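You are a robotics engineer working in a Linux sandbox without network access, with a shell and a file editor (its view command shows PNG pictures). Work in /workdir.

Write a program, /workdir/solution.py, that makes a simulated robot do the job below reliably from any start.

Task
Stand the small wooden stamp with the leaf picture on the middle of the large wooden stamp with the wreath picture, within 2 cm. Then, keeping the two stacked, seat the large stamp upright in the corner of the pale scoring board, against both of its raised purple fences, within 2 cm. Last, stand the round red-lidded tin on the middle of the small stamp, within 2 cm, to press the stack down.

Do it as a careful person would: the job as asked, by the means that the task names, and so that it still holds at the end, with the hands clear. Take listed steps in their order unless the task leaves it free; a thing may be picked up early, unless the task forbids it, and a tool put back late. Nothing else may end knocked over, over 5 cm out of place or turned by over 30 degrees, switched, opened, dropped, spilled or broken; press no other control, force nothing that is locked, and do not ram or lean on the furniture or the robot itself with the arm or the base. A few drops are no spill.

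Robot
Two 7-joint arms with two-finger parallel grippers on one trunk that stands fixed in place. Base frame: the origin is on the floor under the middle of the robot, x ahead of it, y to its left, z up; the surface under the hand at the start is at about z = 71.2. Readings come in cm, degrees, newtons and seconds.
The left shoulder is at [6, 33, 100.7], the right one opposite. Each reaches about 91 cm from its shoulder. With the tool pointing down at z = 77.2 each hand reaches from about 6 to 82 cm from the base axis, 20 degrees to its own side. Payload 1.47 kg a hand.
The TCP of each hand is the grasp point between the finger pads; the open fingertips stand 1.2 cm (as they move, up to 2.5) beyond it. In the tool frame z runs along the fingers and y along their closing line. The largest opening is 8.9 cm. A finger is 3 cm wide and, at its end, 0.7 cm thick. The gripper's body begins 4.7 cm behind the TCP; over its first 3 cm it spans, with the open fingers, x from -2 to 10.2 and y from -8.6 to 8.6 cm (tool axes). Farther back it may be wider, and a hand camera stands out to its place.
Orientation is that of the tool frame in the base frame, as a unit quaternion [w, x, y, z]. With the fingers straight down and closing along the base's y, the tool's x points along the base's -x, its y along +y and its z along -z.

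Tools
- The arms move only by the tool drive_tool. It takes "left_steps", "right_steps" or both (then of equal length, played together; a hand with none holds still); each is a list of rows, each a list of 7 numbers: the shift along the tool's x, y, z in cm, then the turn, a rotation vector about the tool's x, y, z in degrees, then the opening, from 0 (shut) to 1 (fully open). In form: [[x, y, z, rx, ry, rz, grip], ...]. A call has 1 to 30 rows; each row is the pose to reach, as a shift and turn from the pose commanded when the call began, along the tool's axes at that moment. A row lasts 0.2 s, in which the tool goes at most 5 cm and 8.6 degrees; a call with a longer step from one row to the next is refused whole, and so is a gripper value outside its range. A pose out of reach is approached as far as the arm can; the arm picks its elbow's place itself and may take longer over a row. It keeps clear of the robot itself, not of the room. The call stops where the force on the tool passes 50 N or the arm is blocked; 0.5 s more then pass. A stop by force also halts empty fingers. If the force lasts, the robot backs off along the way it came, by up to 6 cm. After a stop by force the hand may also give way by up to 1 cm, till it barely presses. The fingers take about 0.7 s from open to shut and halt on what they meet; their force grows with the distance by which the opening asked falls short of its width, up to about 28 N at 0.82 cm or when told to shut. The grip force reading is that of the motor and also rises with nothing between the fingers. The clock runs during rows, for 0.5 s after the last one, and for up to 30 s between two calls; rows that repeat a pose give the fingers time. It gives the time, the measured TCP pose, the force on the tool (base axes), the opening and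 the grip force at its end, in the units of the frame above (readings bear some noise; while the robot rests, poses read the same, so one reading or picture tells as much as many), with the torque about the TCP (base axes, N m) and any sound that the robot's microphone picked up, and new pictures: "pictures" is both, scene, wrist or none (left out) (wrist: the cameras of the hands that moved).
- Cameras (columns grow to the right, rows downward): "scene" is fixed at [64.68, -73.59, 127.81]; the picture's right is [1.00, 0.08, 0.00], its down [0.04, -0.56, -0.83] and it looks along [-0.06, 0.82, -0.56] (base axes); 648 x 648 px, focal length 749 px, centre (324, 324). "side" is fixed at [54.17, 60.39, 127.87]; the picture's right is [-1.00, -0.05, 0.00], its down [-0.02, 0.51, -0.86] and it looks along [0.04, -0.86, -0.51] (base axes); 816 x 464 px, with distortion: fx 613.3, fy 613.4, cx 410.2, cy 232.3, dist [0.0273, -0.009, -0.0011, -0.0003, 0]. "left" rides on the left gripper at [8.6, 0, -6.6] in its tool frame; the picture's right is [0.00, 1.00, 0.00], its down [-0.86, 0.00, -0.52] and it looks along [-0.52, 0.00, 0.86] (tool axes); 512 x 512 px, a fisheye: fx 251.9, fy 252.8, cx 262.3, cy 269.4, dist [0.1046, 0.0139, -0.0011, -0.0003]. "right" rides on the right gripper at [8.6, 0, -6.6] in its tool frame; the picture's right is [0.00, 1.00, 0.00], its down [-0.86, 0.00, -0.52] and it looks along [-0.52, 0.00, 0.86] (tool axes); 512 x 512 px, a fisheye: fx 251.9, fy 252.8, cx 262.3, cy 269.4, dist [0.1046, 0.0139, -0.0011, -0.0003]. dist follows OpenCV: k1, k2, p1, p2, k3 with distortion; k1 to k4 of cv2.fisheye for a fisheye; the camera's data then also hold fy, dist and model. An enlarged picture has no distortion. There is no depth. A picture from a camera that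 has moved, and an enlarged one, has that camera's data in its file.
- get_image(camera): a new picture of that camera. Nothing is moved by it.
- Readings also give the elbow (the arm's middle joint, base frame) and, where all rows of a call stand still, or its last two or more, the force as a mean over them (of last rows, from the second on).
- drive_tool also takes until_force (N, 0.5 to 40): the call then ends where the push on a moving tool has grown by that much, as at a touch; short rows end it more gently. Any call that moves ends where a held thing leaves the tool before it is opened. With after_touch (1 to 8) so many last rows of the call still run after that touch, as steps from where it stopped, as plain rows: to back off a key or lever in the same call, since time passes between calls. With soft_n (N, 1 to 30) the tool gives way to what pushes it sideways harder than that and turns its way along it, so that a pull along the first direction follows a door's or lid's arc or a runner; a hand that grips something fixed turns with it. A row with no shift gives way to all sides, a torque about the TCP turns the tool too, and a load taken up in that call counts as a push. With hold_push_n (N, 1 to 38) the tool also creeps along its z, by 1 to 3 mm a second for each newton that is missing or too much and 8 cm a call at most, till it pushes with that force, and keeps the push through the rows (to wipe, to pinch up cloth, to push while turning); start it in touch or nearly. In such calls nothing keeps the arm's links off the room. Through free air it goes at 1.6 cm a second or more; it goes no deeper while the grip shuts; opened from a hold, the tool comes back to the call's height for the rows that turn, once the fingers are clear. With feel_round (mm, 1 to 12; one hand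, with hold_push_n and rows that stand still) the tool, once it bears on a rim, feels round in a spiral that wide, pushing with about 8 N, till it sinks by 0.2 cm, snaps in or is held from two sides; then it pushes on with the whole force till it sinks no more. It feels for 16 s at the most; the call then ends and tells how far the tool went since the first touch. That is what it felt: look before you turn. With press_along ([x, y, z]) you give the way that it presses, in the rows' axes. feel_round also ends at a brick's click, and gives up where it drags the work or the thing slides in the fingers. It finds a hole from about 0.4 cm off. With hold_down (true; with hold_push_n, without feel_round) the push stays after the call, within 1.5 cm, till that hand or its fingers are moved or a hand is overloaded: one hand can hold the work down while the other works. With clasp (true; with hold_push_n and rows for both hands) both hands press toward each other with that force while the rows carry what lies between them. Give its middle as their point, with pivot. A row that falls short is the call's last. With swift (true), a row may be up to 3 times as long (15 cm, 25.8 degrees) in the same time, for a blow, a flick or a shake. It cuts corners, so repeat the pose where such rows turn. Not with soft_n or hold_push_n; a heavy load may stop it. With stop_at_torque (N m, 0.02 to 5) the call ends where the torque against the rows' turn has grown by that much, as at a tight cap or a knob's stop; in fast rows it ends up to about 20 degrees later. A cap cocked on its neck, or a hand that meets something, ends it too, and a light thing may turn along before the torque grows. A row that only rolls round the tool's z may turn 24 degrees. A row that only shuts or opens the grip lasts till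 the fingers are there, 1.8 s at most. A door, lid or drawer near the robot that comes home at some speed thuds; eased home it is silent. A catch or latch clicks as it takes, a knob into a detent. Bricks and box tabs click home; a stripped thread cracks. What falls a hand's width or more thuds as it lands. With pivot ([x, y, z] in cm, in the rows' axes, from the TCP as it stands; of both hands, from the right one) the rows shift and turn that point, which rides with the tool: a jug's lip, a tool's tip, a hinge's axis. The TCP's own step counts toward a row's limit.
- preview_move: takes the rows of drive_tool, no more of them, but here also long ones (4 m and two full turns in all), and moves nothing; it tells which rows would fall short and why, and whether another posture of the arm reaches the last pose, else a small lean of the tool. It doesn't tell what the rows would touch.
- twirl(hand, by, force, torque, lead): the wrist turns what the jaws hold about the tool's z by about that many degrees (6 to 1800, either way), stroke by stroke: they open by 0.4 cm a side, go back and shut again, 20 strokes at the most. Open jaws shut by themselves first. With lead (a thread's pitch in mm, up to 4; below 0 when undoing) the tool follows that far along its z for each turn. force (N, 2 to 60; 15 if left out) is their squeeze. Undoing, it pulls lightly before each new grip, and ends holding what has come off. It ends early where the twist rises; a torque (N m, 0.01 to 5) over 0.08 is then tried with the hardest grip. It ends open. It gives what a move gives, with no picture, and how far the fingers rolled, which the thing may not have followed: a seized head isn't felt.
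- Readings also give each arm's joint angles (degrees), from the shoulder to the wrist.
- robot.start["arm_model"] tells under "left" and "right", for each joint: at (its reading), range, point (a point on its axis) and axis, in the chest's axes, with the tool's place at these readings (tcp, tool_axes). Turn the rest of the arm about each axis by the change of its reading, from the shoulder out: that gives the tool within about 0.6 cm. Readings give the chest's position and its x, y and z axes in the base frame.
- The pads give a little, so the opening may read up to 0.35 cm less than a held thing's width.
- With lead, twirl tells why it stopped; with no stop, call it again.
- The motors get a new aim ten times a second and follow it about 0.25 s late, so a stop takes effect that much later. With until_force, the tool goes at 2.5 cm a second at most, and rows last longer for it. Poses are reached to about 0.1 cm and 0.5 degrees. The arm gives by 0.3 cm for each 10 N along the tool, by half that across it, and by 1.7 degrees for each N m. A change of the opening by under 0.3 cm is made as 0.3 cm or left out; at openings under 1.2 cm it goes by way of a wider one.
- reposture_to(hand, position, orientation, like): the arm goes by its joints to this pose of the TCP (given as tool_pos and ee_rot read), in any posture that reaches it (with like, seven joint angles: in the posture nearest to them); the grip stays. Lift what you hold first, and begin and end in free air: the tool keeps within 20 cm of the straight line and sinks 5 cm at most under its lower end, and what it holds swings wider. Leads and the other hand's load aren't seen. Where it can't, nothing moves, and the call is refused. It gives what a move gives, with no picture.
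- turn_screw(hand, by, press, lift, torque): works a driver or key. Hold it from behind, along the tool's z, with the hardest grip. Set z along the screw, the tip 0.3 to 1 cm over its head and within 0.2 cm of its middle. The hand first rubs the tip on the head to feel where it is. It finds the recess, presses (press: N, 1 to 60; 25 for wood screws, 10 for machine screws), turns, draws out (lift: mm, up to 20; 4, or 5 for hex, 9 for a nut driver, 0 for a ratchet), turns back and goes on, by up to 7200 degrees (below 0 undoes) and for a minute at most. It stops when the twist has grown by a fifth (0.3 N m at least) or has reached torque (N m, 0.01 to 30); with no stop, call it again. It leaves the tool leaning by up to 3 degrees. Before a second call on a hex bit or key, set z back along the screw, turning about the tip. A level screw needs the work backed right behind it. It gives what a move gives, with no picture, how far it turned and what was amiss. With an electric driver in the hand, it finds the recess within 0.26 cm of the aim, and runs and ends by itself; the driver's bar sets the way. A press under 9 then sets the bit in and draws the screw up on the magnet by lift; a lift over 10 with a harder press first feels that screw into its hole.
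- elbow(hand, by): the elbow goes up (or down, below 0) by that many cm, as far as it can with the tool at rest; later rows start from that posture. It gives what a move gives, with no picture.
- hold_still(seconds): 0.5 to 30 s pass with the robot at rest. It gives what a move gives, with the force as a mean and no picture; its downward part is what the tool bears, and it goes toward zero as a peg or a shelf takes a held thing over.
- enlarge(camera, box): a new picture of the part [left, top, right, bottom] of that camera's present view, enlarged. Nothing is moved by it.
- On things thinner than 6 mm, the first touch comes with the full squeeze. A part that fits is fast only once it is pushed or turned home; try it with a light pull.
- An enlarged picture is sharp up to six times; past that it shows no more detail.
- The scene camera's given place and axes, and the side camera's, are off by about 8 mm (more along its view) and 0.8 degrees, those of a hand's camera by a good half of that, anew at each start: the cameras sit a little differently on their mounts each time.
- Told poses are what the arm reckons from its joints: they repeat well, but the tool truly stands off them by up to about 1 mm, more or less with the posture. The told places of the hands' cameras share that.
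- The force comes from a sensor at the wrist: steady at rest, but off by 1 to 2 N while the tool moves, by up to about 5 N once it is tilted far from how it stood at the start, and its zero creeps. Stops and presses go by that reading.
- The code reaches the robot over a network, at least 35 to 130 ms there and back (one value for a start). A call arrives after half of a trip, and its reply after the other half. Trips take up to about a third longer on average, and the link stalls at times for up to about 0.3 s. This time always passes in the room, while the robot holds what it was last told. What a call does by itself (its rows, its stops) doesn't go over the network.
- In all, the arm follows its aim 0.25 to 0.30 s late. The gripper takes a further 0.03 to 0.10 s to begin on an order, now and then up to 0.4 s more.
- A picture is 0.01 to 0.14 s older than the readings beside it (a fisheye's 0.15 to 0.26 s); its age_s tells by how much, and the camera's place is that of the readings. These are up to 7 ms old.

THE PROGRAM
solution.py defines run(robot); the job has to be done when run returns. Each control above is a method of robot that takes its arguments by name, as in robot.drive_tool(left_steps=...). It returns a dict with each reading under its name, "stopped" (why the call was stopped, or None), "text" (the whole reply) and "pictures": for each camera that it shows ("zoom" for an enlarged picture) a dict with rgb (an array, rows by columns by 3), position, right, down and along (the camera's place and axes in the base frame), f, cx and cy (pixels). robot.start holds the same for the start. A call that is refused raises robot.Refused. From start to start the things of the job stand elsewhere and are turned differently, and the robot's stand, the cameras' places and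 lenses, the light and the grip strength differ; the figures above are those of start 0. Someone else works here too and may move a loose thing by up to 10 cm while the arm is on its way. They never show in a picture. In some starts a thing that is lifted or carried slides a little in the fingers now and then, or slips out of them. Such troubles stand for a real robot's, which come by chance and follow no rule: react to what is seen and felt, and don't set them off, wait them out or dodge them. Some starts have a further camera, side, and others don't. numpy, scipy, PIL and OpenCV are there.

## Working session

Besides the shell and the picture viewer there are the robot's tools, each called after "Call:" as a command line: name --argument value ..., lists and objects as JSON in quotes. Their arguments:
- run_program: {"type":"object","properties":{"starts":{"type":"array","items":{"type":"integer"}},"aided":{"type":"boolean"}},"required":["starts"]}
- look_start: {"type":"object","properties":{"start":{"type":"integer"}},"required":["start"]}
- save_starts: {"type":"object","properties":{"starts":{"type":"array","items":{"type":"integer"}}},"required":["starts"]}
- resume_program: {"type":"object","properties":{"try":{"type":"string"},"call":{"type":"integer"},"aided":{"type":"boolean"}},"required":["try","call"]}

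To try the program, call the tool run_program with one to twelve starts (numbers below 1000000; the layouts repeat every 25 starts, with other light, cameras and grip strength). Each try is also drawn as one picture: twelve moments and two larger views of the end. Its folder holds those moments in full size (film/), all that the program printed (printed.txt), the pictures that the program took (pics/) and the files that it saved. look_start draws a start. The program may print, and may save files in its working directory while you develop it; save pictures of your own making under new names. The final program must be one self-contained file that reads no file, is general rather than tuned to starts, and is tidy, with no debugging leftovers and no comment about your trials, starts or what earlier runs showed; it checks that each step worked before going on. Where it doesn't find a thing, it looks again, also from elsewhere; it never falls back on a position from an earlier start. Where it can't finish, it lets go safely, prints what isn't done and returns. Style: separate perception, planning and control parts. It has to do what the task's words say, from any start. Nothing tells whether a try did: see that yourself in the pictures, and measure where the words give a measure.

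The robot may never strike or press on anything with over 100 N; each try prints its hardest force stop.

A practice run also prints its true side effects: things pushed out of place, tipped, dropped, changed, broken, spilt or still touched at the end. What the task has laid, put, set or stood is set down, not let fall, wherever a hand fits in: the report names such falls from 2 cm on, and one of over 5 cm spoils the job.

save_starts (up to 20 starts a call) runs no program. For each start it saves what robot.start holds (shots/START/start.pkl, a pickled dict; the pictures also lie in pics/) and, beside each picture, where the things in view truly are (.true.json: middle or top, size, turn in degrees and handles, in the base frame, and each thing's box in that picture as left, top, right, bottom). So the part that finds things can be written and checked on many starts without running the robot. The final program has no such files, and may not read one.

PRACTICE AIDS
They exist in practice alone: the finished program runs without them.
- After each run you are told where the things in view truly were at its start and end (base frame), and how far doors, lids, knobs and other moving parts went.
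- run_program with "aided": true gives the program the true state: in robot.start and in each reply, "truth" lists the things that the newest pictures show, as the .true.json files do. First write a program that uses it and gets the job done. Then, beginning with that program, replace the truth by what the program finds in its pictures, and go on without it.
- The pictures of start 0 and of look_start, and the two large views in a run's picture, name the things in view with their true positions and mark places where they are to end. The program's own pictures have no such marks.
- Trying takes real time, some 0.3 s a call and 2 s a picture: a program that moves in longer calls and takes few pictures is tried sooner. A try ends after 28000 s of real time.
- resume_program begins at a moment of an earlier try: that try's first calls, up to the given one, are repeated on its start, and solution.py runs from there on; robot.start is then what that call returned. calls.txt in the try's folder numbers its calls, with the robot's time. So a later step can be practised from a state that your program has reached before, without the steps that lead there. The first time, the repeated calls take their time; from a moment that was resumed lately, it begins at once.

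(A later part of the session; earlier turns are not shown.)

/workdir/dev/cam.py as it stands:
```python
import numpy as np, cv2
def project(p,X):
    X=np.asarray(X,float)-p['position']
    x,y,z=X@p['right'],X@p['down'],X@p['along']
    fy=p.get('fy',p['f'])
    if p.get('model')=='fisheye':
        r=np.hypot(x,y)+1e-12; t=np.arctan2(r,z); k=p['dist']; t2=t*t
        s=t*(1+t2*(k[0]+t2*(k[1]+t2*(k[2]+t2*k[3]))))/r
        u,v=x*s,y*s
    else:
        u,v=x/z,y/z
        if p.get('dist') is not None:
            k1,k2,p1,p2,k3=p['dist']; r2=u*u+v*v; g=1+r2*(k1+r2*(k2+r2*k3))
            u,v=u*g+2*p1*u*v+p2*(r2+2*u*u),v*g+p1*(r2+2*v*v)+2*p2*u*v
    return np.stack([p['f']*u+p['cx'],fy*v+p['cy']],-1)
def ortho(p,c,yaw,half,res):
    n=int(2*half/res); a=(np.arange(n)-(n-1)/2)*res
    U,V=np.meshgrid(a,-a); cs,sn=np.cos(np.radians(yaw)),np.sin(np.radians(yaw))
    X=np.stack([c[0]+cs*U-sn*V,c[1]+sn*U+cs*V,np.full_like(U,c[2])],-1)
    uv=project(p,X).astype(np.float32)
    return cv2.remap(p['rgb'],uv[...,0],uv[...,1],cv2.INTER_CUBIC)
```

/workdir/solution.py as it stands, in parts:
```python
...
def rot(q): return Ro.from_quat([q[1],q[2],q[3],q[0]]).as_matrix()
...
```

View /workdir/dev/m.png

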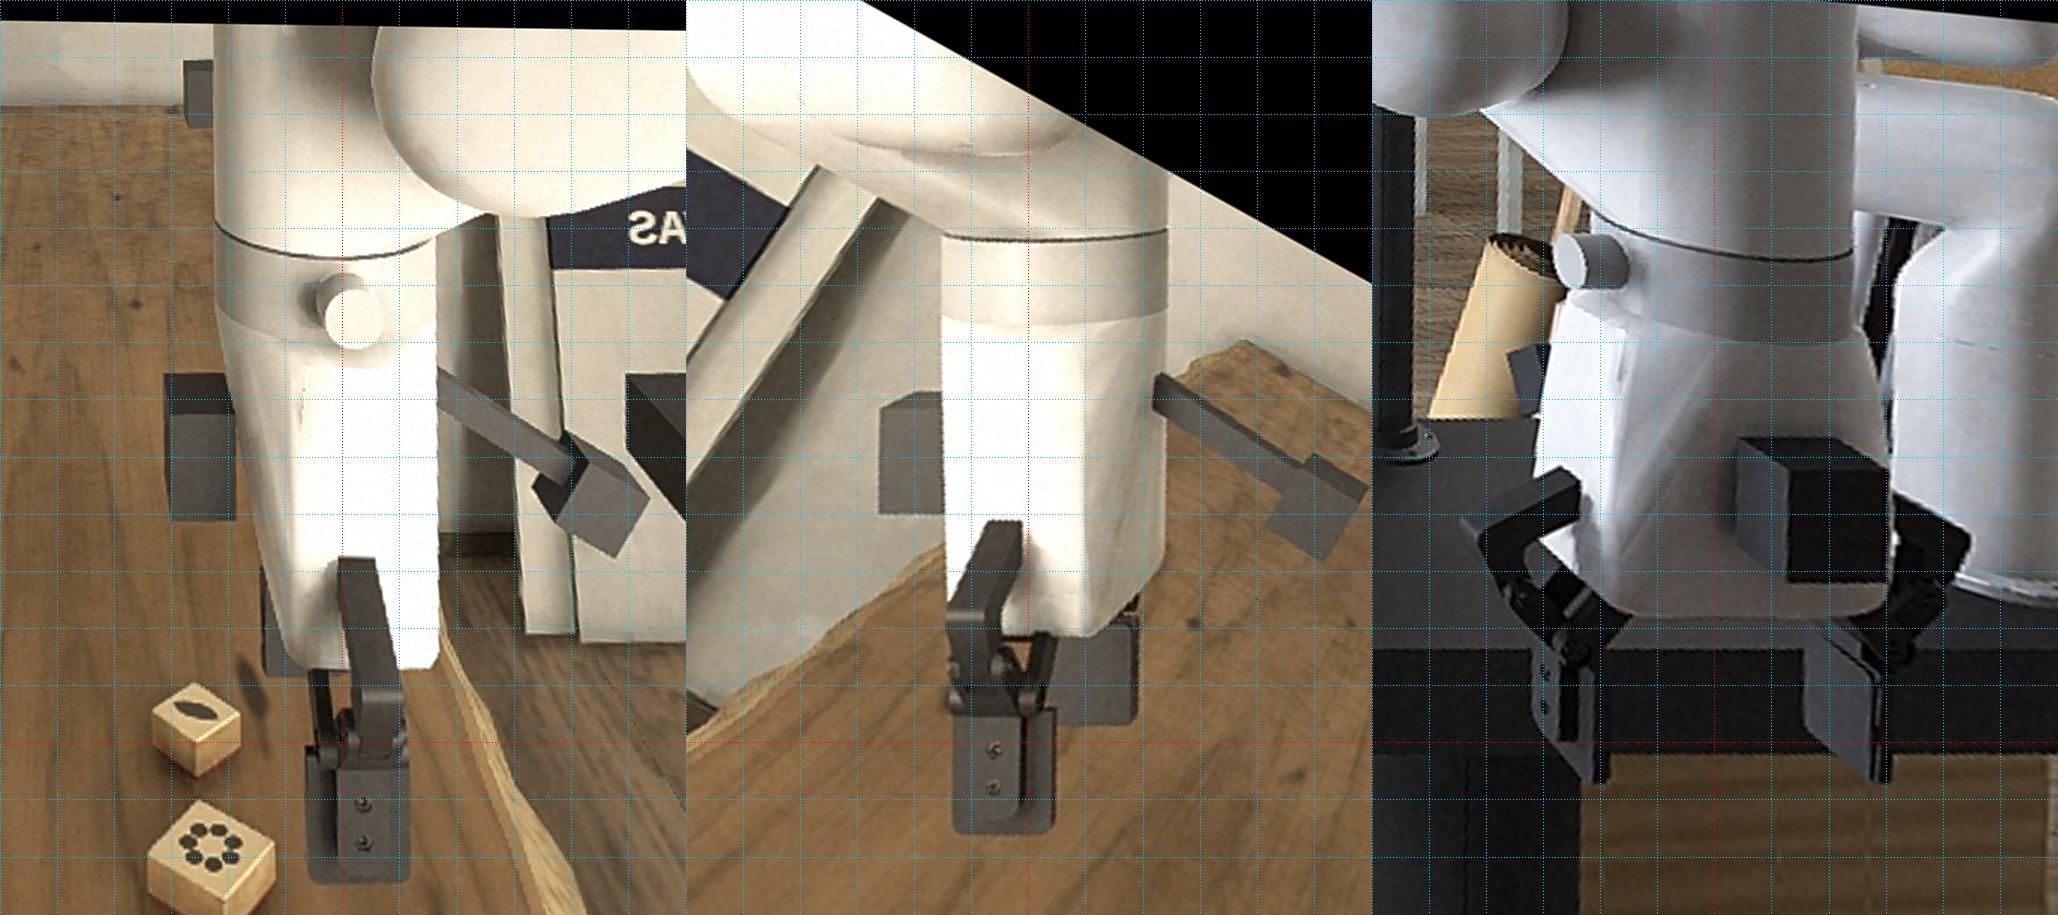

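```bash
cd /workdir; ls runs/005_start7/pics | head -30 | tr '\n' ' '; cat > dev/logm.py <<'EOF'
import pickle,sys,cv2,numpy as np
W=int(sys.argv[1]); cols=int(sys.argv[2]); ims=[]
for spec in sys.argv[3:]:
    d,tags=spec.split(':'); log=pickle.load(open(d+'/log.pkl','rb'))
    for tag in tags.split(','):
        cam='right'
        if '@' in tag: tag,cam=tag.split('@')
        r=[r for t,r in log if t==tag.replace('_',' ')][-1]
        im=cv2.resize(r['pictures'][cam]['rgb'],(W,W),interpolation=cv2.INTER_AREA); cv2.putText(im,d[-7:]+' '+tag,(5,18),0,0.6,(255,255,0),2); ims.append(im)
while len(ims)%cols: ims.append(np.zeros_like(ims[0]))
cv2.imwrite('dev/m.png',np.vstack([np.hstack(ims[i:i+cols]) for i in range(0,len(ims),cols)])[...,::-1])
EOF
python3 dev/logm.py 440 4 runs/005_start7:hover_leaf,near_leaf,above_leaf,hover_wreath,near_wreath,touch2,near_tin,rise_tin runs/005_start4:above_wreath,back_wreath,touch_tin,back_tin@scene && echo ok
```

```text
000_left.json 000_left.png 000_right.json 000_right.png 000_scene.json 000_scene.png 000_side.json 000_side.png 002_right.json 002_right.png 004_right.json 004_right.png 005_right.json 005_right.png 006_right.json 006_right.png 008_right.json 008_right.png 009_right.json 009_right.png 010_right.json 010_right.png 012_right.json 012_right.png 013_right.json 013_right.png 014_right.json 014_right.png 016_right.json 016_right.png ok
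```

View /workdir/dev/m.png

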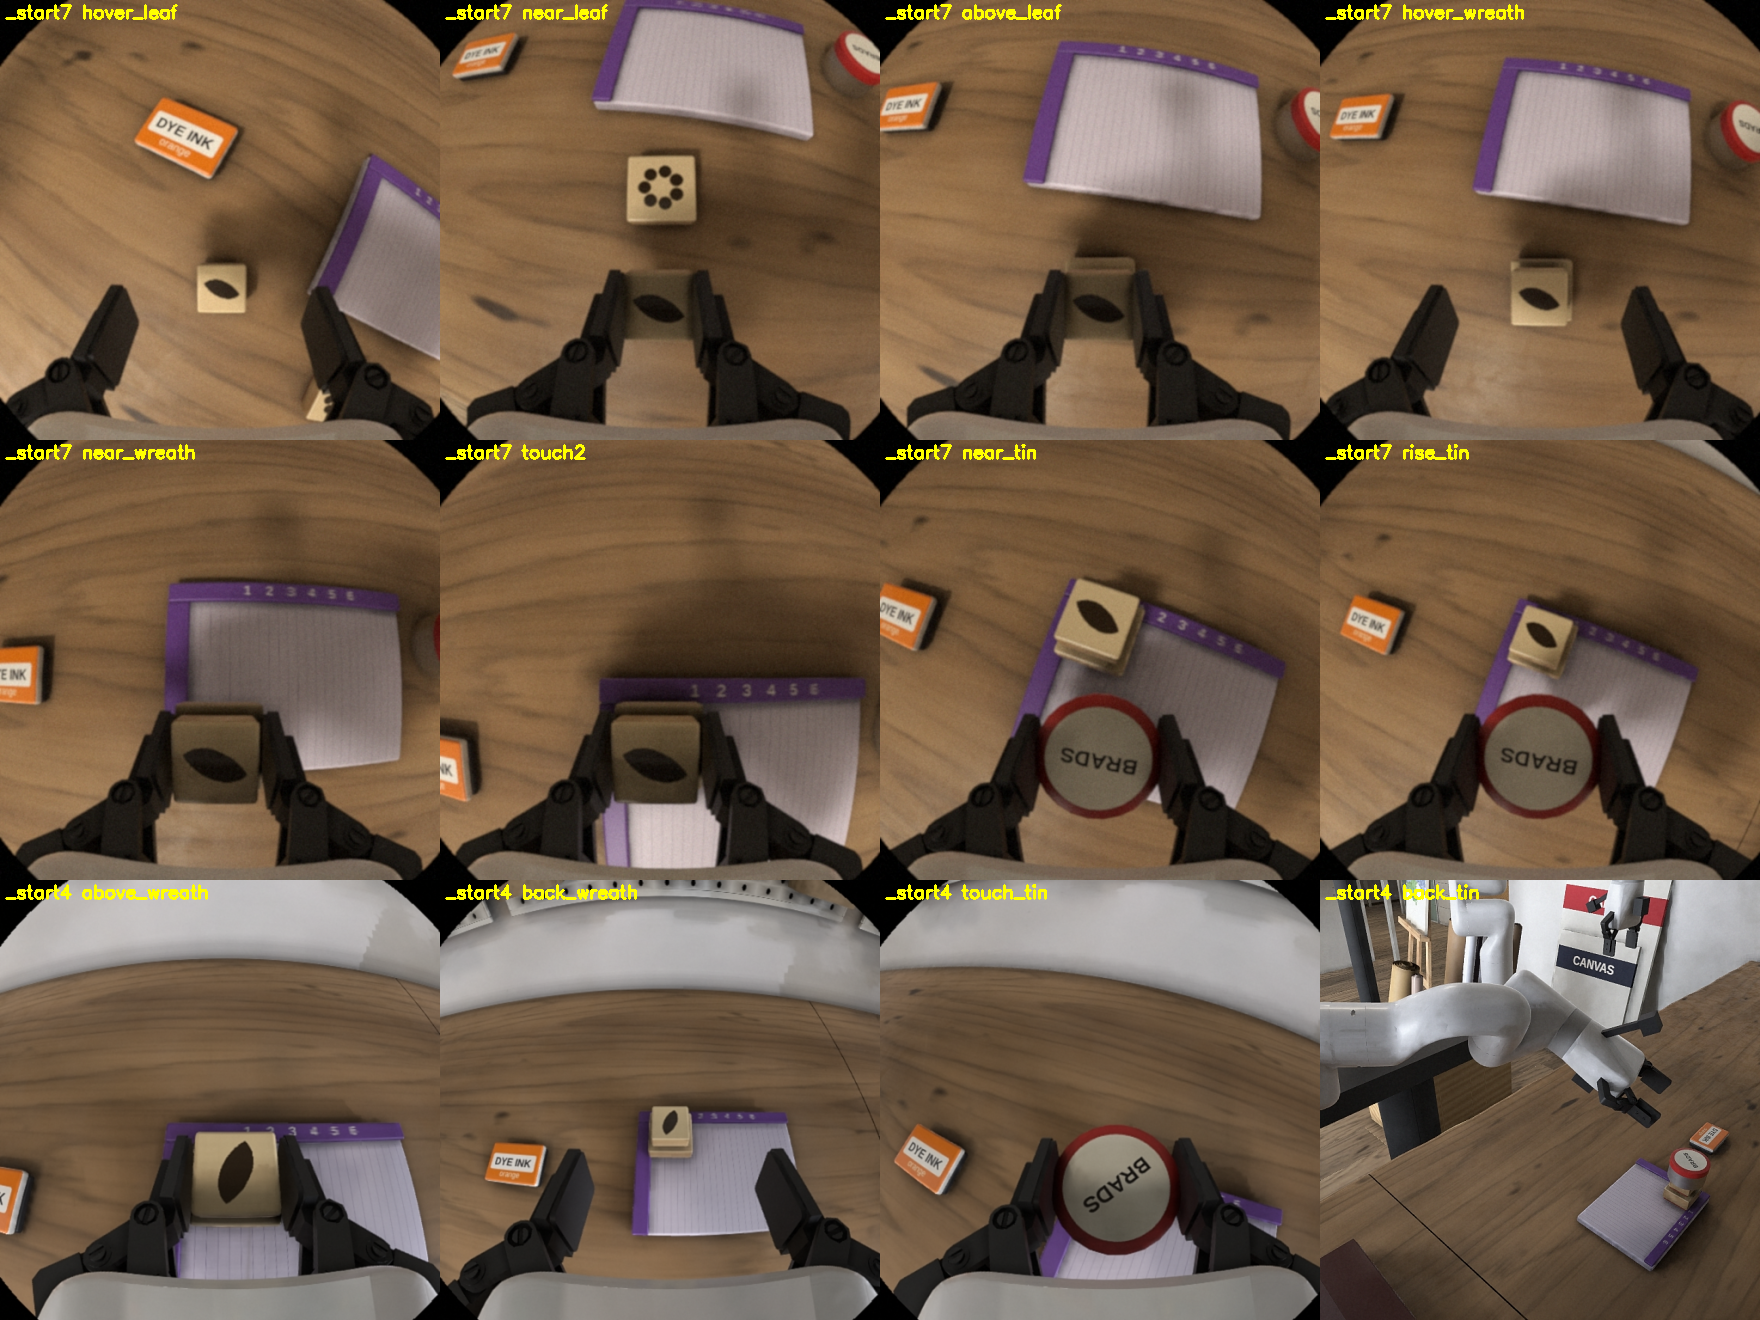

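```bash
cd /workdir; cp solution.py dev/aided_v1.py; cd dev; python3 - <<'EOF'
import pickle,cv2,numpy as np
from cam import *
def tr(r,n): return [t for t in r['truth'] if t['name']==n][0]
out=[]
for name,tag,half in (('leaf stamp','clear leaf',2.5),('wreath stamp','rise leaf',3.0),('sealed brads tin','down tin',4)):
    ims=[]
    for s in range(1,13):
        log=pickle.load(open(f'../runs/005_start{s}/log.pkl','rb'))
        r=[r for t,r in log if t==tag][-1]; t=tr(r,name)
        ims.append(ortho(r['pictures']['right'],[*t['centre'][:2],t['foot_top_z'][1]],t['yaw'],half*1.3,half/250).astype(np.float32))
    ref=ims[0]; acc=[]
    n=ref.shape[0]; m=np.zeros((n,n),np.uint8)
    for im in ims:
        g=lambda a: cv2.GaussianBlur(a[...,1],(0,0),3)
        c=int(n*0.24); res=cv2.matchTemplate(g(im),g(ref)[c:-c,c:-c],cv2.TM_CCOEFF_NORMED); _,_,_,l=cv2.minMaxLoc(res)
        W=np.array([[1,0,l[0]],[0,1,l[1]]],np.float32)
        try: _,W=cv2.findTransformECC(g(ref)[c:-c,c:-c],g(im),W,cv2.MOTION_AFFINE if 'tin' not in name else cv2.MOTION_TRANSLATION)
        except Exception as e: continue
        W[:,2]-=W[:,:2]@[c,c]
        acc.append(cv2.warpAffine(im,W,(n,n),flags=cv2.WARP_INVERSE_MAP|cv2.INTER_LINEAR))
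    a=np.mean(acc,0).clip(0,255).astype(np.uint8); out.append(a)
    if 'leaf' in name:
        g=a[...,1].astype(float); res=half/250
        from scipy import ndimage as N
        lab,k=N.label(g<(np.percentile(g[250:400,250:400],5)+np.percentile(g[200:450,200:450],80))/2)
        cy,cx=np.unravel_index(np.argmin(N.gaussian_filter(g,15)[200:450,200:450]),(250,250)); L=lab==lab[cy+200,cx+200]
        ys,xs=np.nonzero(L); x0,y0=xs.mean(),ys.mean()
        for y in range(ys.min(),ys.max()+1,16):
            xx=xs[ys==y]; print('y %.2f mid %.3f half %.3f'%((y0-y)*res,(xx.mean()-x0)*res,len(xx)*res/2))
        print('ext',(y0-ys.min())*res,(y0-ys.max())*res)
        row=g[int(y0)-140]; d=np.abs(np.gradient(N.gaussian_filter1d(row,2))); print('edges x',(np.argmax(d[:220])-x0)*res,(np.argmax(d[430:])+430-x0)*res)
        col=g[:,int(x0)-120]; d=np.abs(np.gradient(N.gaussian_filter1d(col,2))); print('edges y',(y0-np.argmax(d[:220]))*res,(y0-np.argmax(d[430:])-430)*res)
cv2.imwrite('m.png',np.hstack([cv2.resize(o,(500,500)) for o in out])[...,::-1])
EOF
```

```text
y 1.23 mid 0.358 half 0.035
y 1.07 mid 0.313 half 0.230
y 0.91 mid 0.268 half 0.345
y 0.75 mid 0.213 half 0.450
y 0.59 mid 0.178 half 0.525
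y 0.43 mid 0.133 half 0.570
y 0.27 mid 0.083 half 0.610
y 0.11 mid 0.028 half 0.625
y -0.05 mid -0.022 half 0.635
y -0.21 mid -0.067 half 0.630
y -0.37 mid -0.117 half 0.590
y -0.53 mid -0.157 half 0.550
y -0.69 mid -0.202 half 0.475
y -0.85 mid -0.252 half 0.385
y -1.01 mid -0.297 half 0.260
y -1.17 mid -0.347 half 0.110
ext 1.2257058220856163 -1.2242941779143837
edges x -1.932029489064101 1.7479705109358992
edges y 1.9157058220856165 -1.6642941779143836
```

```bash
cd /workdir/dev; cat > p0_head.py <<'EOF'
"""Stack two stamps, seat the stack in the scoring board's corner and weigh it down with the tin.

Lengths are in cm and angles in degrees; places are in the robot's base frame.
"""

from dataclasses import dataclass, replace
from functools import lru_cache
from itertools import product

import cv2
import numpy as np
from scipy import ndimage
from scipy.optimize import least_squares
from scipy.spatial.transform import Rotation

UP = np.array([0.0, 0.0, 1.0])
DESK_Z = 71.2
WORK_AREA = ((32.0, 102.0), (-55.0, 40.0))

LEAF, WREATH, TIN, BOARD = "leaf stamp", "wreath stamp", "tin", "scoring board"

# Half sizes. The board's x points to its long fence and its y to the short one.
HALF = {
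    LEAF: np.array([1.8, 1.8, 1.2]),
    WREATH: np.array([2.3, 2.3, 1.2]),
    TIN: np.array([3.1, 3.1, 1.85]),
    BOARD: np.array([7.0, 9.5, 0.6]),
}
FENCE_HEIGHT = 0.5
FENCE_CORNER = np.array([5.5, 7.9])


def wrap(angle, period=360.0):
    return (angle + period / 2) % period - period / 2


def turn_about(axis, angle):
    return Rotation.from_rotvec(np.radians(angle) * np.asarray(axis, float)).as_matrix()


def direction(heading):
    return turn_about(UP, heading)[:, 0]


def bearing(vector):
    return float(np.degrees(np.arctan2(vector[1], vector[0])))


def gap_xy(a, b):
    return float(np.hypot(a[0] - b[0], a[1] - b[1]))


@dataclass(frozen=True, eq=False)
class Pose:
    """A frame: its origin, and its axes as the columns of a matrix."""

    pos: np.ndarray
    rot: np.ndarray

    @staticmethod
    def level(pos, yaw):
        return Pose(np.array(pos, float), turn_about(UP, yaw))

    @property
    def yaw(self):
        return bearing(self.rot[:, 0])

    def to_base(self, points):
        return points @ self.rot.T + self.pos

    def to_local(self, points):
        return (points - self.pos) @ self.rot

    def shifted(self, shift):
        return Pose(self.pos + shift, self.rot)

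    def inverse(self):
        return Pose(-self.pos @ self.rot, self.rot.T)

    def __matmul__(self, other):
        return Pose(self.to_base(other.pos), self.rot @ other.rot)

    def turn_to(self, other):
        """The rotation vector, in this frame's axes, that turns it into the other."""
        return np.degrees(Rotation.from_matrix(self.rot.T @ other.rot).as_rotvec())

    def toward(self, other, share):
        return Pose(self.pos + share * (other.pos - self.pos),
                    self.rot @ turn_about(self.turn_to(other), share))


EOF
cat > p1_perc.py <<'EOF'
# ======================================================================================
# Perception
# ======================================================================================

class View:
    """A picture with its camera. `mount` corrects the told place and axes of the camera."""

    def __init__(self, name, picture, mount=np.zeros(6)):
        self.name, self.picture = name, picture
        told = Pose(np.array(picture["position"], float),
                    np.column_stack([picture[axis] for axis in ("right", "down", "along")]))
        self.camera = told @ Pose(mount[:3], turn_about(mount[3:], 1.0))

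    def remounted(self, mount):
        return View(self.name, self.picture, mount)

    def project(self, points):
        """The pixels of base-frame points; far outside the picture for those behind the lens."""
        lens = self.picture
        x, y, z = np.moveaxis(self.camera.to_local(points), -1, 0)
        radius = np.hypot(x, y) + 1e-9
        angle = np.arctan2(radius, z)
        if lens.get("model") == "fisheye":
            scale = angle * np.polyval([*lens["dist"][::-1], 1.0], angle ** 2) / radius
            u, v, in_front = x * scale, y * scale, angle < 1.3
        else:
            k1, k2, p1, p2, k3 = lens.get("dist", np.zeros(5))
            in_front = angle < 0.9
            x, y = (np.where(in_front, w / np.maximum(z, 1e-6), 0.0) for w in (x, y))
            r2 = x * x + y * y
            scale = np.polyval([k3, k2, k1, 1.0], r2)
            u = x * scale + 2 * p1 * x * y + p2 * (r2 + 2 * x * x)
            v = y * scale + p1 * (r2 + 2 * y * y) + 2 * p2 * x * y
        pixels = np.stack([lens["f"] * u + lens["cx"],
                           lens.get("fy", lens["f"]) * v + lens["cy"]], axis=-1)
        return np.where(in_front[..., None], pixels, -1e4)

    def shows(self, pixels):
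        height, width = self.picture["rgb"].shape[:2]
        return ((pixels > 2) & (pixels < [width - 3, height - 3])).all(axis=-1)

    def plan_view(self, image, xs, ys, z):
        """The image as seen from above on the level z; rows run along x and columns along y."""
        grid = np.stack(np.meshgrid(xs, ys, [z], indexing="ij"), axis=-1)[:, :, 0]
        return sample(image, self.project(grid))

    def slid_to(self, pose, kind, z):
        """The pose slid along the line of sight to its top till its middle is at height z."""
        sight = pose.pos + HALF[kind][2] * UP - self.camera.pos
        return pose.shifted(sight * (z - pose.pos[2]) / sight[2])


def sample(image, pixels):
    pixels = pixels.astype(np.float32)
    return cv2.remap(image, pixels[..., 0], pixels[..., 1], cv2.INTER_LINEAR,
                     borderMode=cv2.BORDER_REPLICATE)


def marking(kind, view):
    """A picture in which the marking of this kind of thing is brighter than what is around it."""
    rgb = view.picture["rgb"].astype(np.float32)
    if kind == BOARD:
        _, green, blue = np.moveaxis(cv2.GaussianBlur(rgb, (0, 0), 0.8), -1, 0)
        return (blue - green) / (blue + green + 12)
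    return rgb[..., 1] if kind == TIN else -rgb[..., 1]


LEAF_SHAPE = [1.29, 0.64, 0.3]
WREATH_SHAPE = [1.15, 0.44]
LABEL_RADIUS = [2.55]

def circle(radius, angles):
    return radius * np.column_stack([np.cos(np.radians(angles)), np.sin(np.radians(angles))])


@lru_cache
def outlines(kind):
    """The anticlockwise outlines of the marking on a thing's top, in the thing's frame."""
    if kind == LEAF:
        phase = np.radians(np.arange(0, 360, 5.0))
        along = LEAF_SHAPE[0] * np.sin(phase)
        return [np.column_stack([LEAF_SHAPE[1] * np.cos(phase) * np.abs(np.cos(phase)) ** 0.8 + LEAF_SHAPE[2] * along, along])]
    if kind == WREATH:
        return [middle + circle(WREATH_SHAPE[1], np.arange(0, 360, 20))
                for middle in circle(WREATH_SHAPE[0], np.arange(7) * 360 / 7)]
    if kind == TIN:
        return [circle(LABEL_RADIUS[0], np.arange(0, 360, 5))]
    (x, y, _), (inner_x, inner_y) = HALF[BOARD], FENCE_CORNER
    corners = np.array([(x, -y), (x, y), (-x, y), (-x, inner_y), (inner_x, inner_y), (inner_x, -y)])
    return [np.vstack([np.linspace(a, b, int(gap_xy(a, b) / 0.3), endpoint=False)
                       for a, b in zip(corners, np.roll(corners, -1, axis=0))])]


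@lru_cache
def edge_model(kind):
    """Points on the clean stretches of the marking's edge, and the outward normals there."""
    points, normals = [], []
    for outline in outlines(kind):
        ahead, behind = (np.roll(outline, step, axis=0) - outline for step in (-1, 1))
        bend = np.abs(wrap(np.array([bearing(a) - bearing(-b) for a, b in zip(ahead, behind)])))
        sharp = ndimage.maximum_filter1d(bend > 30, 3, mode="wrap")
        tangent = (ahead - behind) / np.linalg.norm(ahead - behind, axis=1, keepdims=True)
        normal = tangent[:, ::-1] * [1, -1]
        if kind == WREATH:
            sharp |= np.abs(normal @ outline.mean(axis=0)) < 0.55 * WREATH_SHAPE[0]
        points.append(outline[~sharp])
        normals.append(normal[~sharp])
    top = HALF[kind][2] + (FENCE_HEIGHT if kind == BOARD else 0.0)
    return (np.insert(np.vstack(points), 2, top, axis=1), np.insert(np.vstack(normals), 2, 0.0, axis=1))


@lru_cache
def template(kind, yaw, cell):
    """The marking turned by yaw as in a plan view, and the part of the patch that counts."""
    fine = 4
    size = 2 * int(np.hypot(*HALF[kind][:2]) / cell) + 1

    def paint(shapes):
        canvas = np.zeros((size * fine, size * fine), np.uint8)
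        for shape in shapes:
            turned = shape @ turn_about(UP, yaw)[:2, :2].T
            cv2.fillPoly(canvas, [np.round(16 * (turned[:, ::-1] * fine / cell + (size * fine - 1) / 2))
                                  .astype(np.int32)], 255, shift=4)
        return cv2.resize(canvas, (size, size), interpolation=cv2.INTER_AREA).astype(np.float32) / 255

    face = (circle(HALF[TIN][0], np.arange(0, 360, 10)) if kind == TIN
            else np.array([(1, 1), (-1, 1), (-1, -1), (1, -1)]) * HALF[kind][:2])
    inset = 1.15 if kind == BOARD else 0.92
    weight = paint([face * inset])
    mark = paint(outlines(kind))
    return (mark - (mark * weight).sum() / weight.sum()) * weight, weight


SEARCH_YAWS = {LEAF: range(0, 180, 12), WREATH: range(0, 51, 9), TIN: [0], BOARD: range(0, 360, 6)}


def candidates(kind, view, image, z, area, count=3):
    """The poses with the middle at height z whose template fits the picture best."""
    cell = 0.5 if kind == BOARD else 0.15
    xs, ys = (np.arange(low - HALF[kind][1], high + HALF[kind][1], cell) for low, high in area)
    plan = view.plan_view(image, xs, ys, z + edge_model(kind)[0][0, 2])
    if kind == BOARD:
        plan, noise = np.clip(plan, 0.1, 0.35), 0.03
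    else:
        plan, noise = np.sign(plan) * np.log(np.abs(plan) + 5), 0.15
    scores = []
    for yaw in SEARCH_YAWS[kind]:
        mark, weight = template(kind, yaw, cell)
        mean, square = (cv2.filter2D(p, -1, weight / weight.sum()) for p in (plan, plan * plan))
        spread = np.sqrt(np.maximum(square - mean * mean, 0) + noise ** 2)
        scores.append(cv2.filter2D(plan, -1, mark / np.sqrt((mark ** 2).sum() * weight.sum())) / spread)
    best, found = np.max(scores, axis=0), []
    for _ in range(count):
        i, j = np.unravel_index(best.argmax(), best.shape)
        if best[i, j] < 0.5:
            break
        yaw = SEARCH_YAWS[kind][int(np.argmax([score[i, j] for score in scores]))]
        found.append(Pose.level([xs[i], ys[j], z], yaw))
        best[np.hypot(*np.meshgrid(xs - xs[i], ys - ys[j], indexing="ij")) < HALF[kind][0]] = 0
    return found


@dataclass(frozen=True, eq=False)
class Sighting:
    """A thing found in a picture: its pose, and the edge pixels that the pose was fitted to."""

    kind: str
    view: View
    pose: Pose
    points: np.ndarray
    pixels: np.ndarray
    normals: np.ndarray
    contrast: float

    def errors(self, pose, view):
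        return ((view.project(pose.to_base(self.points)) - self.pixels) * self.normals).sum(axis=1)

    @property
    def distance(self):
        return float(np.linalg.norm(self.pose.pos - self.view.camera.pos))

    @property
    def quality(self):
        """The share of the marking's edge that shows where the pose puts it."""
        errors = self.errors(self.pose, self.view)
        slack = 0.45 + (0.08 if self.kind == BOARD else 0.03) * self.view.picture["f"] / self.distance
        return float((np.abs(errors - np.median(errors)) < slack).sum() / len(edge_model(self.kind)[0]))


def trace_edges(kind, view, image, pose, reach):
    """Looks for the marking's edge within `reach` cm of where the pose puts it."""
    points, normals = edge_model(kind)
    if kind == BOARD:
        side_shows = ((pose.to_local(view.camera.pos) - points) * normals).sum(axis=1) > 0
        points = points - FENCE_HEIGHT * side_shows[:, None] * UP
    pixels, beside, outside = (view.project(pose.to_base(points + 0.01 * offset))
                               for offset in (0 * normals, np.cross(UP, normals), normals))
    tangent = beside - pixels
    tangent /= np.linalg.norm(tangent, axis=1, keepdims=True) + 1e-9
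    across = tangent[:, ::-1] * [1, -1]
    scale = 100 * ((outside - pixels) * across).sum(axis=1)
    across *= np.sign(scale)[:, None]
    limit = max(2.0, reach * np.median(np.abs(scale)))
    steps = np.arange(-limit - 2, limit + 2.01, 0.5)
    line = pixels[:, None] + steps[:, None] * across[:, None]
    profile = np.mean([sample(image, line + k * tangent[:, None]) for k in (-0.7, 0, 0.7)], axis=0)
    fall = -ndimage.gaussian_filter1d(profile, 1.5, axis=1, order=1, mode="nearest")
    rows, peak = np.arange(len(points)), 4 + fall[:, 4:-4].argmax(axis=1)
    before, at, after = (fall[rows, peak + k] for k in (-1, 0, 1))
    offset = steps[peak] + 0.25 * (before - after) / np.minimum(before - 2 * at + after, -1e-9)
    inner, outer = profile[rows, peak - 4], profile[rows, peak + 4]
    contrast = (inner - outer) / (1.0 if kind == BOARD else np.abs(inner + outer) + 10)
    good = (at >= np.maximum(before, after)) & (contrast > 0.1) & view.shows(pixels)
    if good.sum() < 12:
        return None
    return Sighting(kind, view, pose, points[good], (pixels + offset[:, None] * across)[good],
                    across[good], float(np.median(contrast[good])))


def nudged(pose, change):
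    return Pose(pose.pos + change[:3], turn_about(UP, change[3]) @ pose.rot)


def fit_edges(kind, view, image, pose, z_doubt=2.0):
    """Refines place and yaw. A common offset of all edge pixels takes up the picture's blur."""
    z = pose.pos[2]
    for reach in np.array([0.3, 0.2, 0.1]) * (3 if kind == BOARD else 1):
        seen = trace_edges(kind, view, image, pose, reach)
        if seen is None:
            return None

        def errors(x):
            return np.r_[seen.errors(nudged(seen.pose, x), view) + x[4],
                         (seen.pose.pos[2] + x[2] - z) / z_doubt, BIAS[kind] * x[4], x[3] / 100]

        pose = nudged(pose, least_squares(errors, np.zeros(5), loss="soft_l1", f_scale=0.3, max_nfev=25).x)
    return replace(seen, pose=pose)

BIAS={LEAF:3,WREATH:1,TIN:100,BOARD:1}

def square_up(seen):
    """Of the seven turns that fit the wreath's dots, takes the one that fits the block's sides."""
    image = np.log(seen.view.picture["rgb"][..., 1].astype(np.float32) + 5)
    along = np.linspace(-1.9, 1.9, 12)

    def step_at_sides(pose):
        rims = [np.vstack([np.column_stack([np.full(12, half), along, np.full(12, HALF[WREATH][2])])
                           @ turn_about(UP, side) for side in range(0, 360, 90)]) for half in (2.05, 2.5)]
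        inner, outer = sample(image, seen.view.project(pose.to_base(np.array(rims))))
        return np.mean(np.minimum(inner - outer, 0.6)) - np.std(inner)

    turns = [turn_about(UP, k * 360 / 7) for k in range(7)]
    best = max(turns, key=lambda turn: step_at_sides(Pose(seen.pose.pos, seen.pose.rot @ turn)))
    return replace(seen, pose=Pose(seen.pose.pos, seen.pose.rot @ best), points=seen.points @ best)


def find_all(kind, view, heights, area=WORK_AREA):
    image = marking(kind, view)
    fits = [fit_edges(kind, view, image, pose)
            for z in heights for pose in candidates(kind, view, image, z, area)]
    return [square_up(f) if kind == WREATH else f for f in fits if f]


def calibrate(sightings):
    """The mount corrections, by camera, under which all pictures agree on things at rest on the desk."""
    cameras = sorted({seen.view.name for seen in sightings})
    kinds = sorted({seen.kind for seen in sightings})
    start = {}
    for kind in kinds:
        seen = min((s for s in sightings if s.kind == kind), key=lambda s: s.distance)
        start[kind] = seen.view.slid_to(seen.pose, kind, DESK_Z + HALF[kind][2])
    period = {LEAF: 180, WREATH: 360 / 7, TIN: None, BOARD: 360}

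    def unpack(x):
        mounts = dict(zip(cameras, x[:6 * len(cameras)].reshape(-1, 6)))
        return mounts, dict(zip(kinds, x[6 * len(cameras):].reshape(-1, 2)))

    yaws = np.zeros(len(sightings))
    def errors(x):
        mounts, shifts = unpack(x[:-len(sightings)])
        parts = [np.concatenate(list(mounts.values())) * 0.5, x[-len(sightings):] / 100]
        for seen, turn in zip(sightings, x[-len(sightings):]):
            pose = Pose(start[seen.kind].pos + [*shifts[seen.kind], 0], turn_about(UP, turn) @ seen.pose.rot)
            miss = seen.errors(pose, seen.view.remounted(mounts[seen.view.name]))
            parts.append((miss - miss.mean()) * np.sqrt(20 / len(miss)) * (2 if seen.kind == BOARD else 1))
        return np.concatenate(parts)

    x = np.zeros(6 * len(cameras) + 2 * len(kinds) + len(sightings))
    x = least_squares(errors, x, loss="soft_l1", f_scale=0.3, max_nfev=40).x
    return unpack(x[:-len(sightings)])[0]
EOF
cat > t1.py <<'EOF'
import pickle,sys,time,numpy as np
exec(open('p0_head.py').read()+open('p1_perc.py').read())
N={'leaf stamp':LEAF,'wreath stamp':WREATH,'sealed brads tin':TIN,'scoring board face':BOARD}
def truth(r):
    T={}
    for t in r['truth']:
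        k=N.get(t['name'])
        if k==BOARD: T[k]=Pose.level(np.array(t['top'])-[0,0,.6],t['yaw']+90)
        elif k: T[k]=Pose.level(t['centre'],t['yaw'])
    return T
if __name__=='__main__':
  for s in sys.argv[1:]:
    log=pickle.load(open(f'../runs/005_start{s}/log.pkl','rb')); T=truth(log[0][1])
    for tag,r in log[:4]:
        v=View('right',r['pictures']['right']); t0=time.time(); o=[]
        for k in HALF:
            for f in find_all(k,v,[DESK_Z+HALF[k][2]]):
                e=f.pose.pos-T[k].pos
                o.append(f"{k[:4]} e={np.round(e,1)} y={wrap(f.pose.yaw-T[k].yaw,90):.0f} q={f.quality:.2f} c={f.contrast:.2f}")
        print(s,tag,'%.1fs'%(time.time()-t0),' | '.join(o))
EOF
python3 t1.py 1 4 7
```

```text
1 start 2.3s leaf e=[ 0.4  0.1 -0.6] y=0 q=1.00 c=0.64 | leaf e=[-29.2 -18.8   5. ] y=-34 q=0.53 c=0.33 | wrea e=[ 0.8  0.7 -1.3] y=-0 q=0.99 c=0.52 | tin e=[0.6 0.4 0. ] y=0 q=1.00 c=0.53 | scor e=[ 0.5  0.3 -0.5] y=0 q=0.74 c=0.24
1 start 2.3s leaf e=[ 0.4  0.1 -0.6] y=0 q=1.00 c=0.64 | leaf e=[-29.2 -18.8   5. ] y=-34 q=0.53 c=0.33 | wrea e=[ 0.8  0.7 -1.3] y=-0 q=0.99 c=0.52 | tin e=[0.6 0.4 0. ] y=0 q=1.00 c=0.53 | scor e=[ 0.5  0.3 -0.5] y=0 q=0.74 c=0.24
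1 s1 2.5s leaf e=[ 0.1 -0.5 -0.4] y=1 q=1.00 c=0.65 | leaf e=[-31.4 -47.8   0.5] y=41 q=0.77 c=0.39 | leaf e=[  8.9 -34.5   7.1] y=-44 q=0.30 c=0.49 | wrea e=[ 0.4 -0.6 -1.4] y=-0 q=1.00 c=0.53 | tin e=[0.5 0.2 0. ] y=7 q=0.72 c=0.50 | tin e=[-15.4  -6.9   0. ] y=44 q=0.31 c=0.32 | tin e=[-11.7  31.8   0.1] y=-44 q=0.24 c=0.18 | scor e=[-1.5 -0.6  0.8] y=-0 q=0.86 c=0.24 | scor e=[14.7 -2.1 -0.3] y=0 q=0.39 c=0.22 | scor e=[ 2.1 14.3  0.6] y=-0 q=0.38 c=0.24
1 s2 2.1s leaf e=[-0.4 -0.5 -0.4] y=1 q=1.00 c=0.63 | leaf e=[-27.6  38.1   0.6] y=-20 q=0.48 c=0.57 | leaf e=[11.4 28.9  2.1] y=34 q=0.97 c=0.24 | wrea e=[-0.3 -0.3 -1.4] y=-0 q=1.00 c=0.60 | tin e=[ 0.2 -0.2  0. ] y=43 q=0.31 c=0.47 | scor e=[-4.4 -1.6  4.1] y=0 q=0.73 c=0.28
4 start 2.4s leaf e=[-0.2  1.1 -0.4] y=-1 q=1.00 c=0.55 | leaf e=[  6.4 -57.3   8.7] y=-5 q=0.65 c=0.45 | leaf e=[-36.5 -26.9   5.1] y=-28 q=0.53 c=0.33 | wrea e=[-0.5  0.9 -0.2] y=-0 q=1.00 c=0.64 | tin e=[-0.5  0.5  0. ] y=27 q=1.00 c=0.61 | scor e=[11.7  0.4  0.2] y=-0 q=0.60 c=0.23 | scor e=[-0.7  0.5  0.1] y=-0 q=0.62 c=0.24
4 start 2.4s leaf e=[-0.2  1.1 -0.4] y=-1 q=1.00 c=0.55 | leaf e=[  6.4 -57.3   8.7] y=-5 q=0.65 c=0.45 | leaf e=[-36.5 -26.9   5.1] y=-28 q=0.53 c=0.33 | wrea e=[-0.5  0.9 -0.2] y=-0 q=1.00 c=0.64 | tin e=[-0.5  0.5  0. ] y=27 q=1.00 c=0.61 | scor e=[11.7  0.4  0.2] y=-0 q=0.60 c=0.23 | scor e=[-0.7  0.5  0.1] y=-0 q=0.62 c=0.24
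4 s1 2.5s leaf e=[ -5.5 -29.8  18.2] y=-11 q=0.73 c=0.62 | leaf e=[  4.9 -46.7  10.4] y=-16 q=0.56 c=0.58 | leaf e=[  1.1 -38.3  13.1] y=-19 q=0.29 c=0.53 | wrea e=[ 0.6  0.7 -0.2] y=-26 q=0.65 c=0.59 | tin e=[0.6 0.4 0. ] y=-31 q=0.86 c=0.57 | tin e=[-18.2 -12.3   0. ] y=-36 q=0.43 c=0.33 | scor e=[0.8 0.6 0.3] y=0 q=0.42 c=0.23 | scor e=[ 16.3 -14.1  -0.2] y=0 q=0.14 c=0.23
4 s2 2.3s leaf e=[ 0.5 -0.6  0.4] y=-0 q=1.00 c=0.66 | wrea e=[ 0.6 -0.3 -0.2] y=-0 q=1.00 c=0.60 | tin e=[ 0.5 -0.7  0. ] y=35 q=1.00 c=0.54 | scor e=[ 0.6 -0.6  0.6] y=0 q=1.00 c=0.26 | scor e=[13.  -0.6  0.7] y=0 q=0.58 c=0.25
7 start 2.1s leaf e=[-0.  -0.2  0.9] y=5 q=0.82 c=0.32 | leaf e=[-27.8 -54.9   1.6] y=-4 q=0.50 c=0.28 | leaf e=[-21.1  -8.7   7.9] y=-9 q=0.53 c=0.26 | wrea e=[ 1.1  0.4 -0.3] y=1 q=0.90 c=0.35 | tin e=[-0.2 -0.2  1. ] y=-0 q=1.00 c=0.43
7 start 2.1s leaf e=[-0.  -0.2  0.9] y=5 q=0.82 c=0.32 | leaf e=[-27.8 -54.9   1.6] y=-4 q=0.50 c=0.28 | leaf e=[-21.1  -8.7   7.9] y=-9 q=0.53 c=0.26 | wrea e=[ 1.1  0.4 -0.3] y=1 q=0.90 c=0.35 | tin e=[-0.2 -0.2  1. ] y=-0 q=1.00 c=0.43
7 s1 2.3s leaf e=[-0.4 -0.2  0.7] y=1 q=1.00 c=0.61 | leaf e=[-33.9 -24.   -0.1] y=33 q=0.41 c=0.39 | leaf e=[-36.4 -25.9  -0. ] y=39 q=0.48 c=0.40 | wrea e=[-0.2 -0.3  0.3] y=1 q=1.00 c=0.60 | tin e=[-0.1 -0.1  0.9] y=-3 q=1.00 c=0.47 | tin e=[-52.2 -11.3   0. ] y=37 q=0.35 c=0.27 | scor e=[-0.3 -0.1  1. ] y=1 q=0.92 c=0.25
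7 s2 2.2s leaf e=[-0.4  0.3  0.2] y=0 q=1.00 c=0.60 | leaf e=[-28.8  30.    0.4] y=12 q=0.56 c=0.51 | leaf e=[11.5 22.   1.9] y=-11 q=0.65 c=0.23 | wrea e=[-0.3  0.2  0.1] y=1 q=0.97 c=0.50 | tin e=[-0.2  0.2  0.6] y=0 q=1.00 c=0.52 | tin e=[-52.3  39.1   0. ] y=-11 q=0.19 c=0.29 | scor e=[-0.4  0.2  0.7] y=0 q=0.99 c=0.26
```

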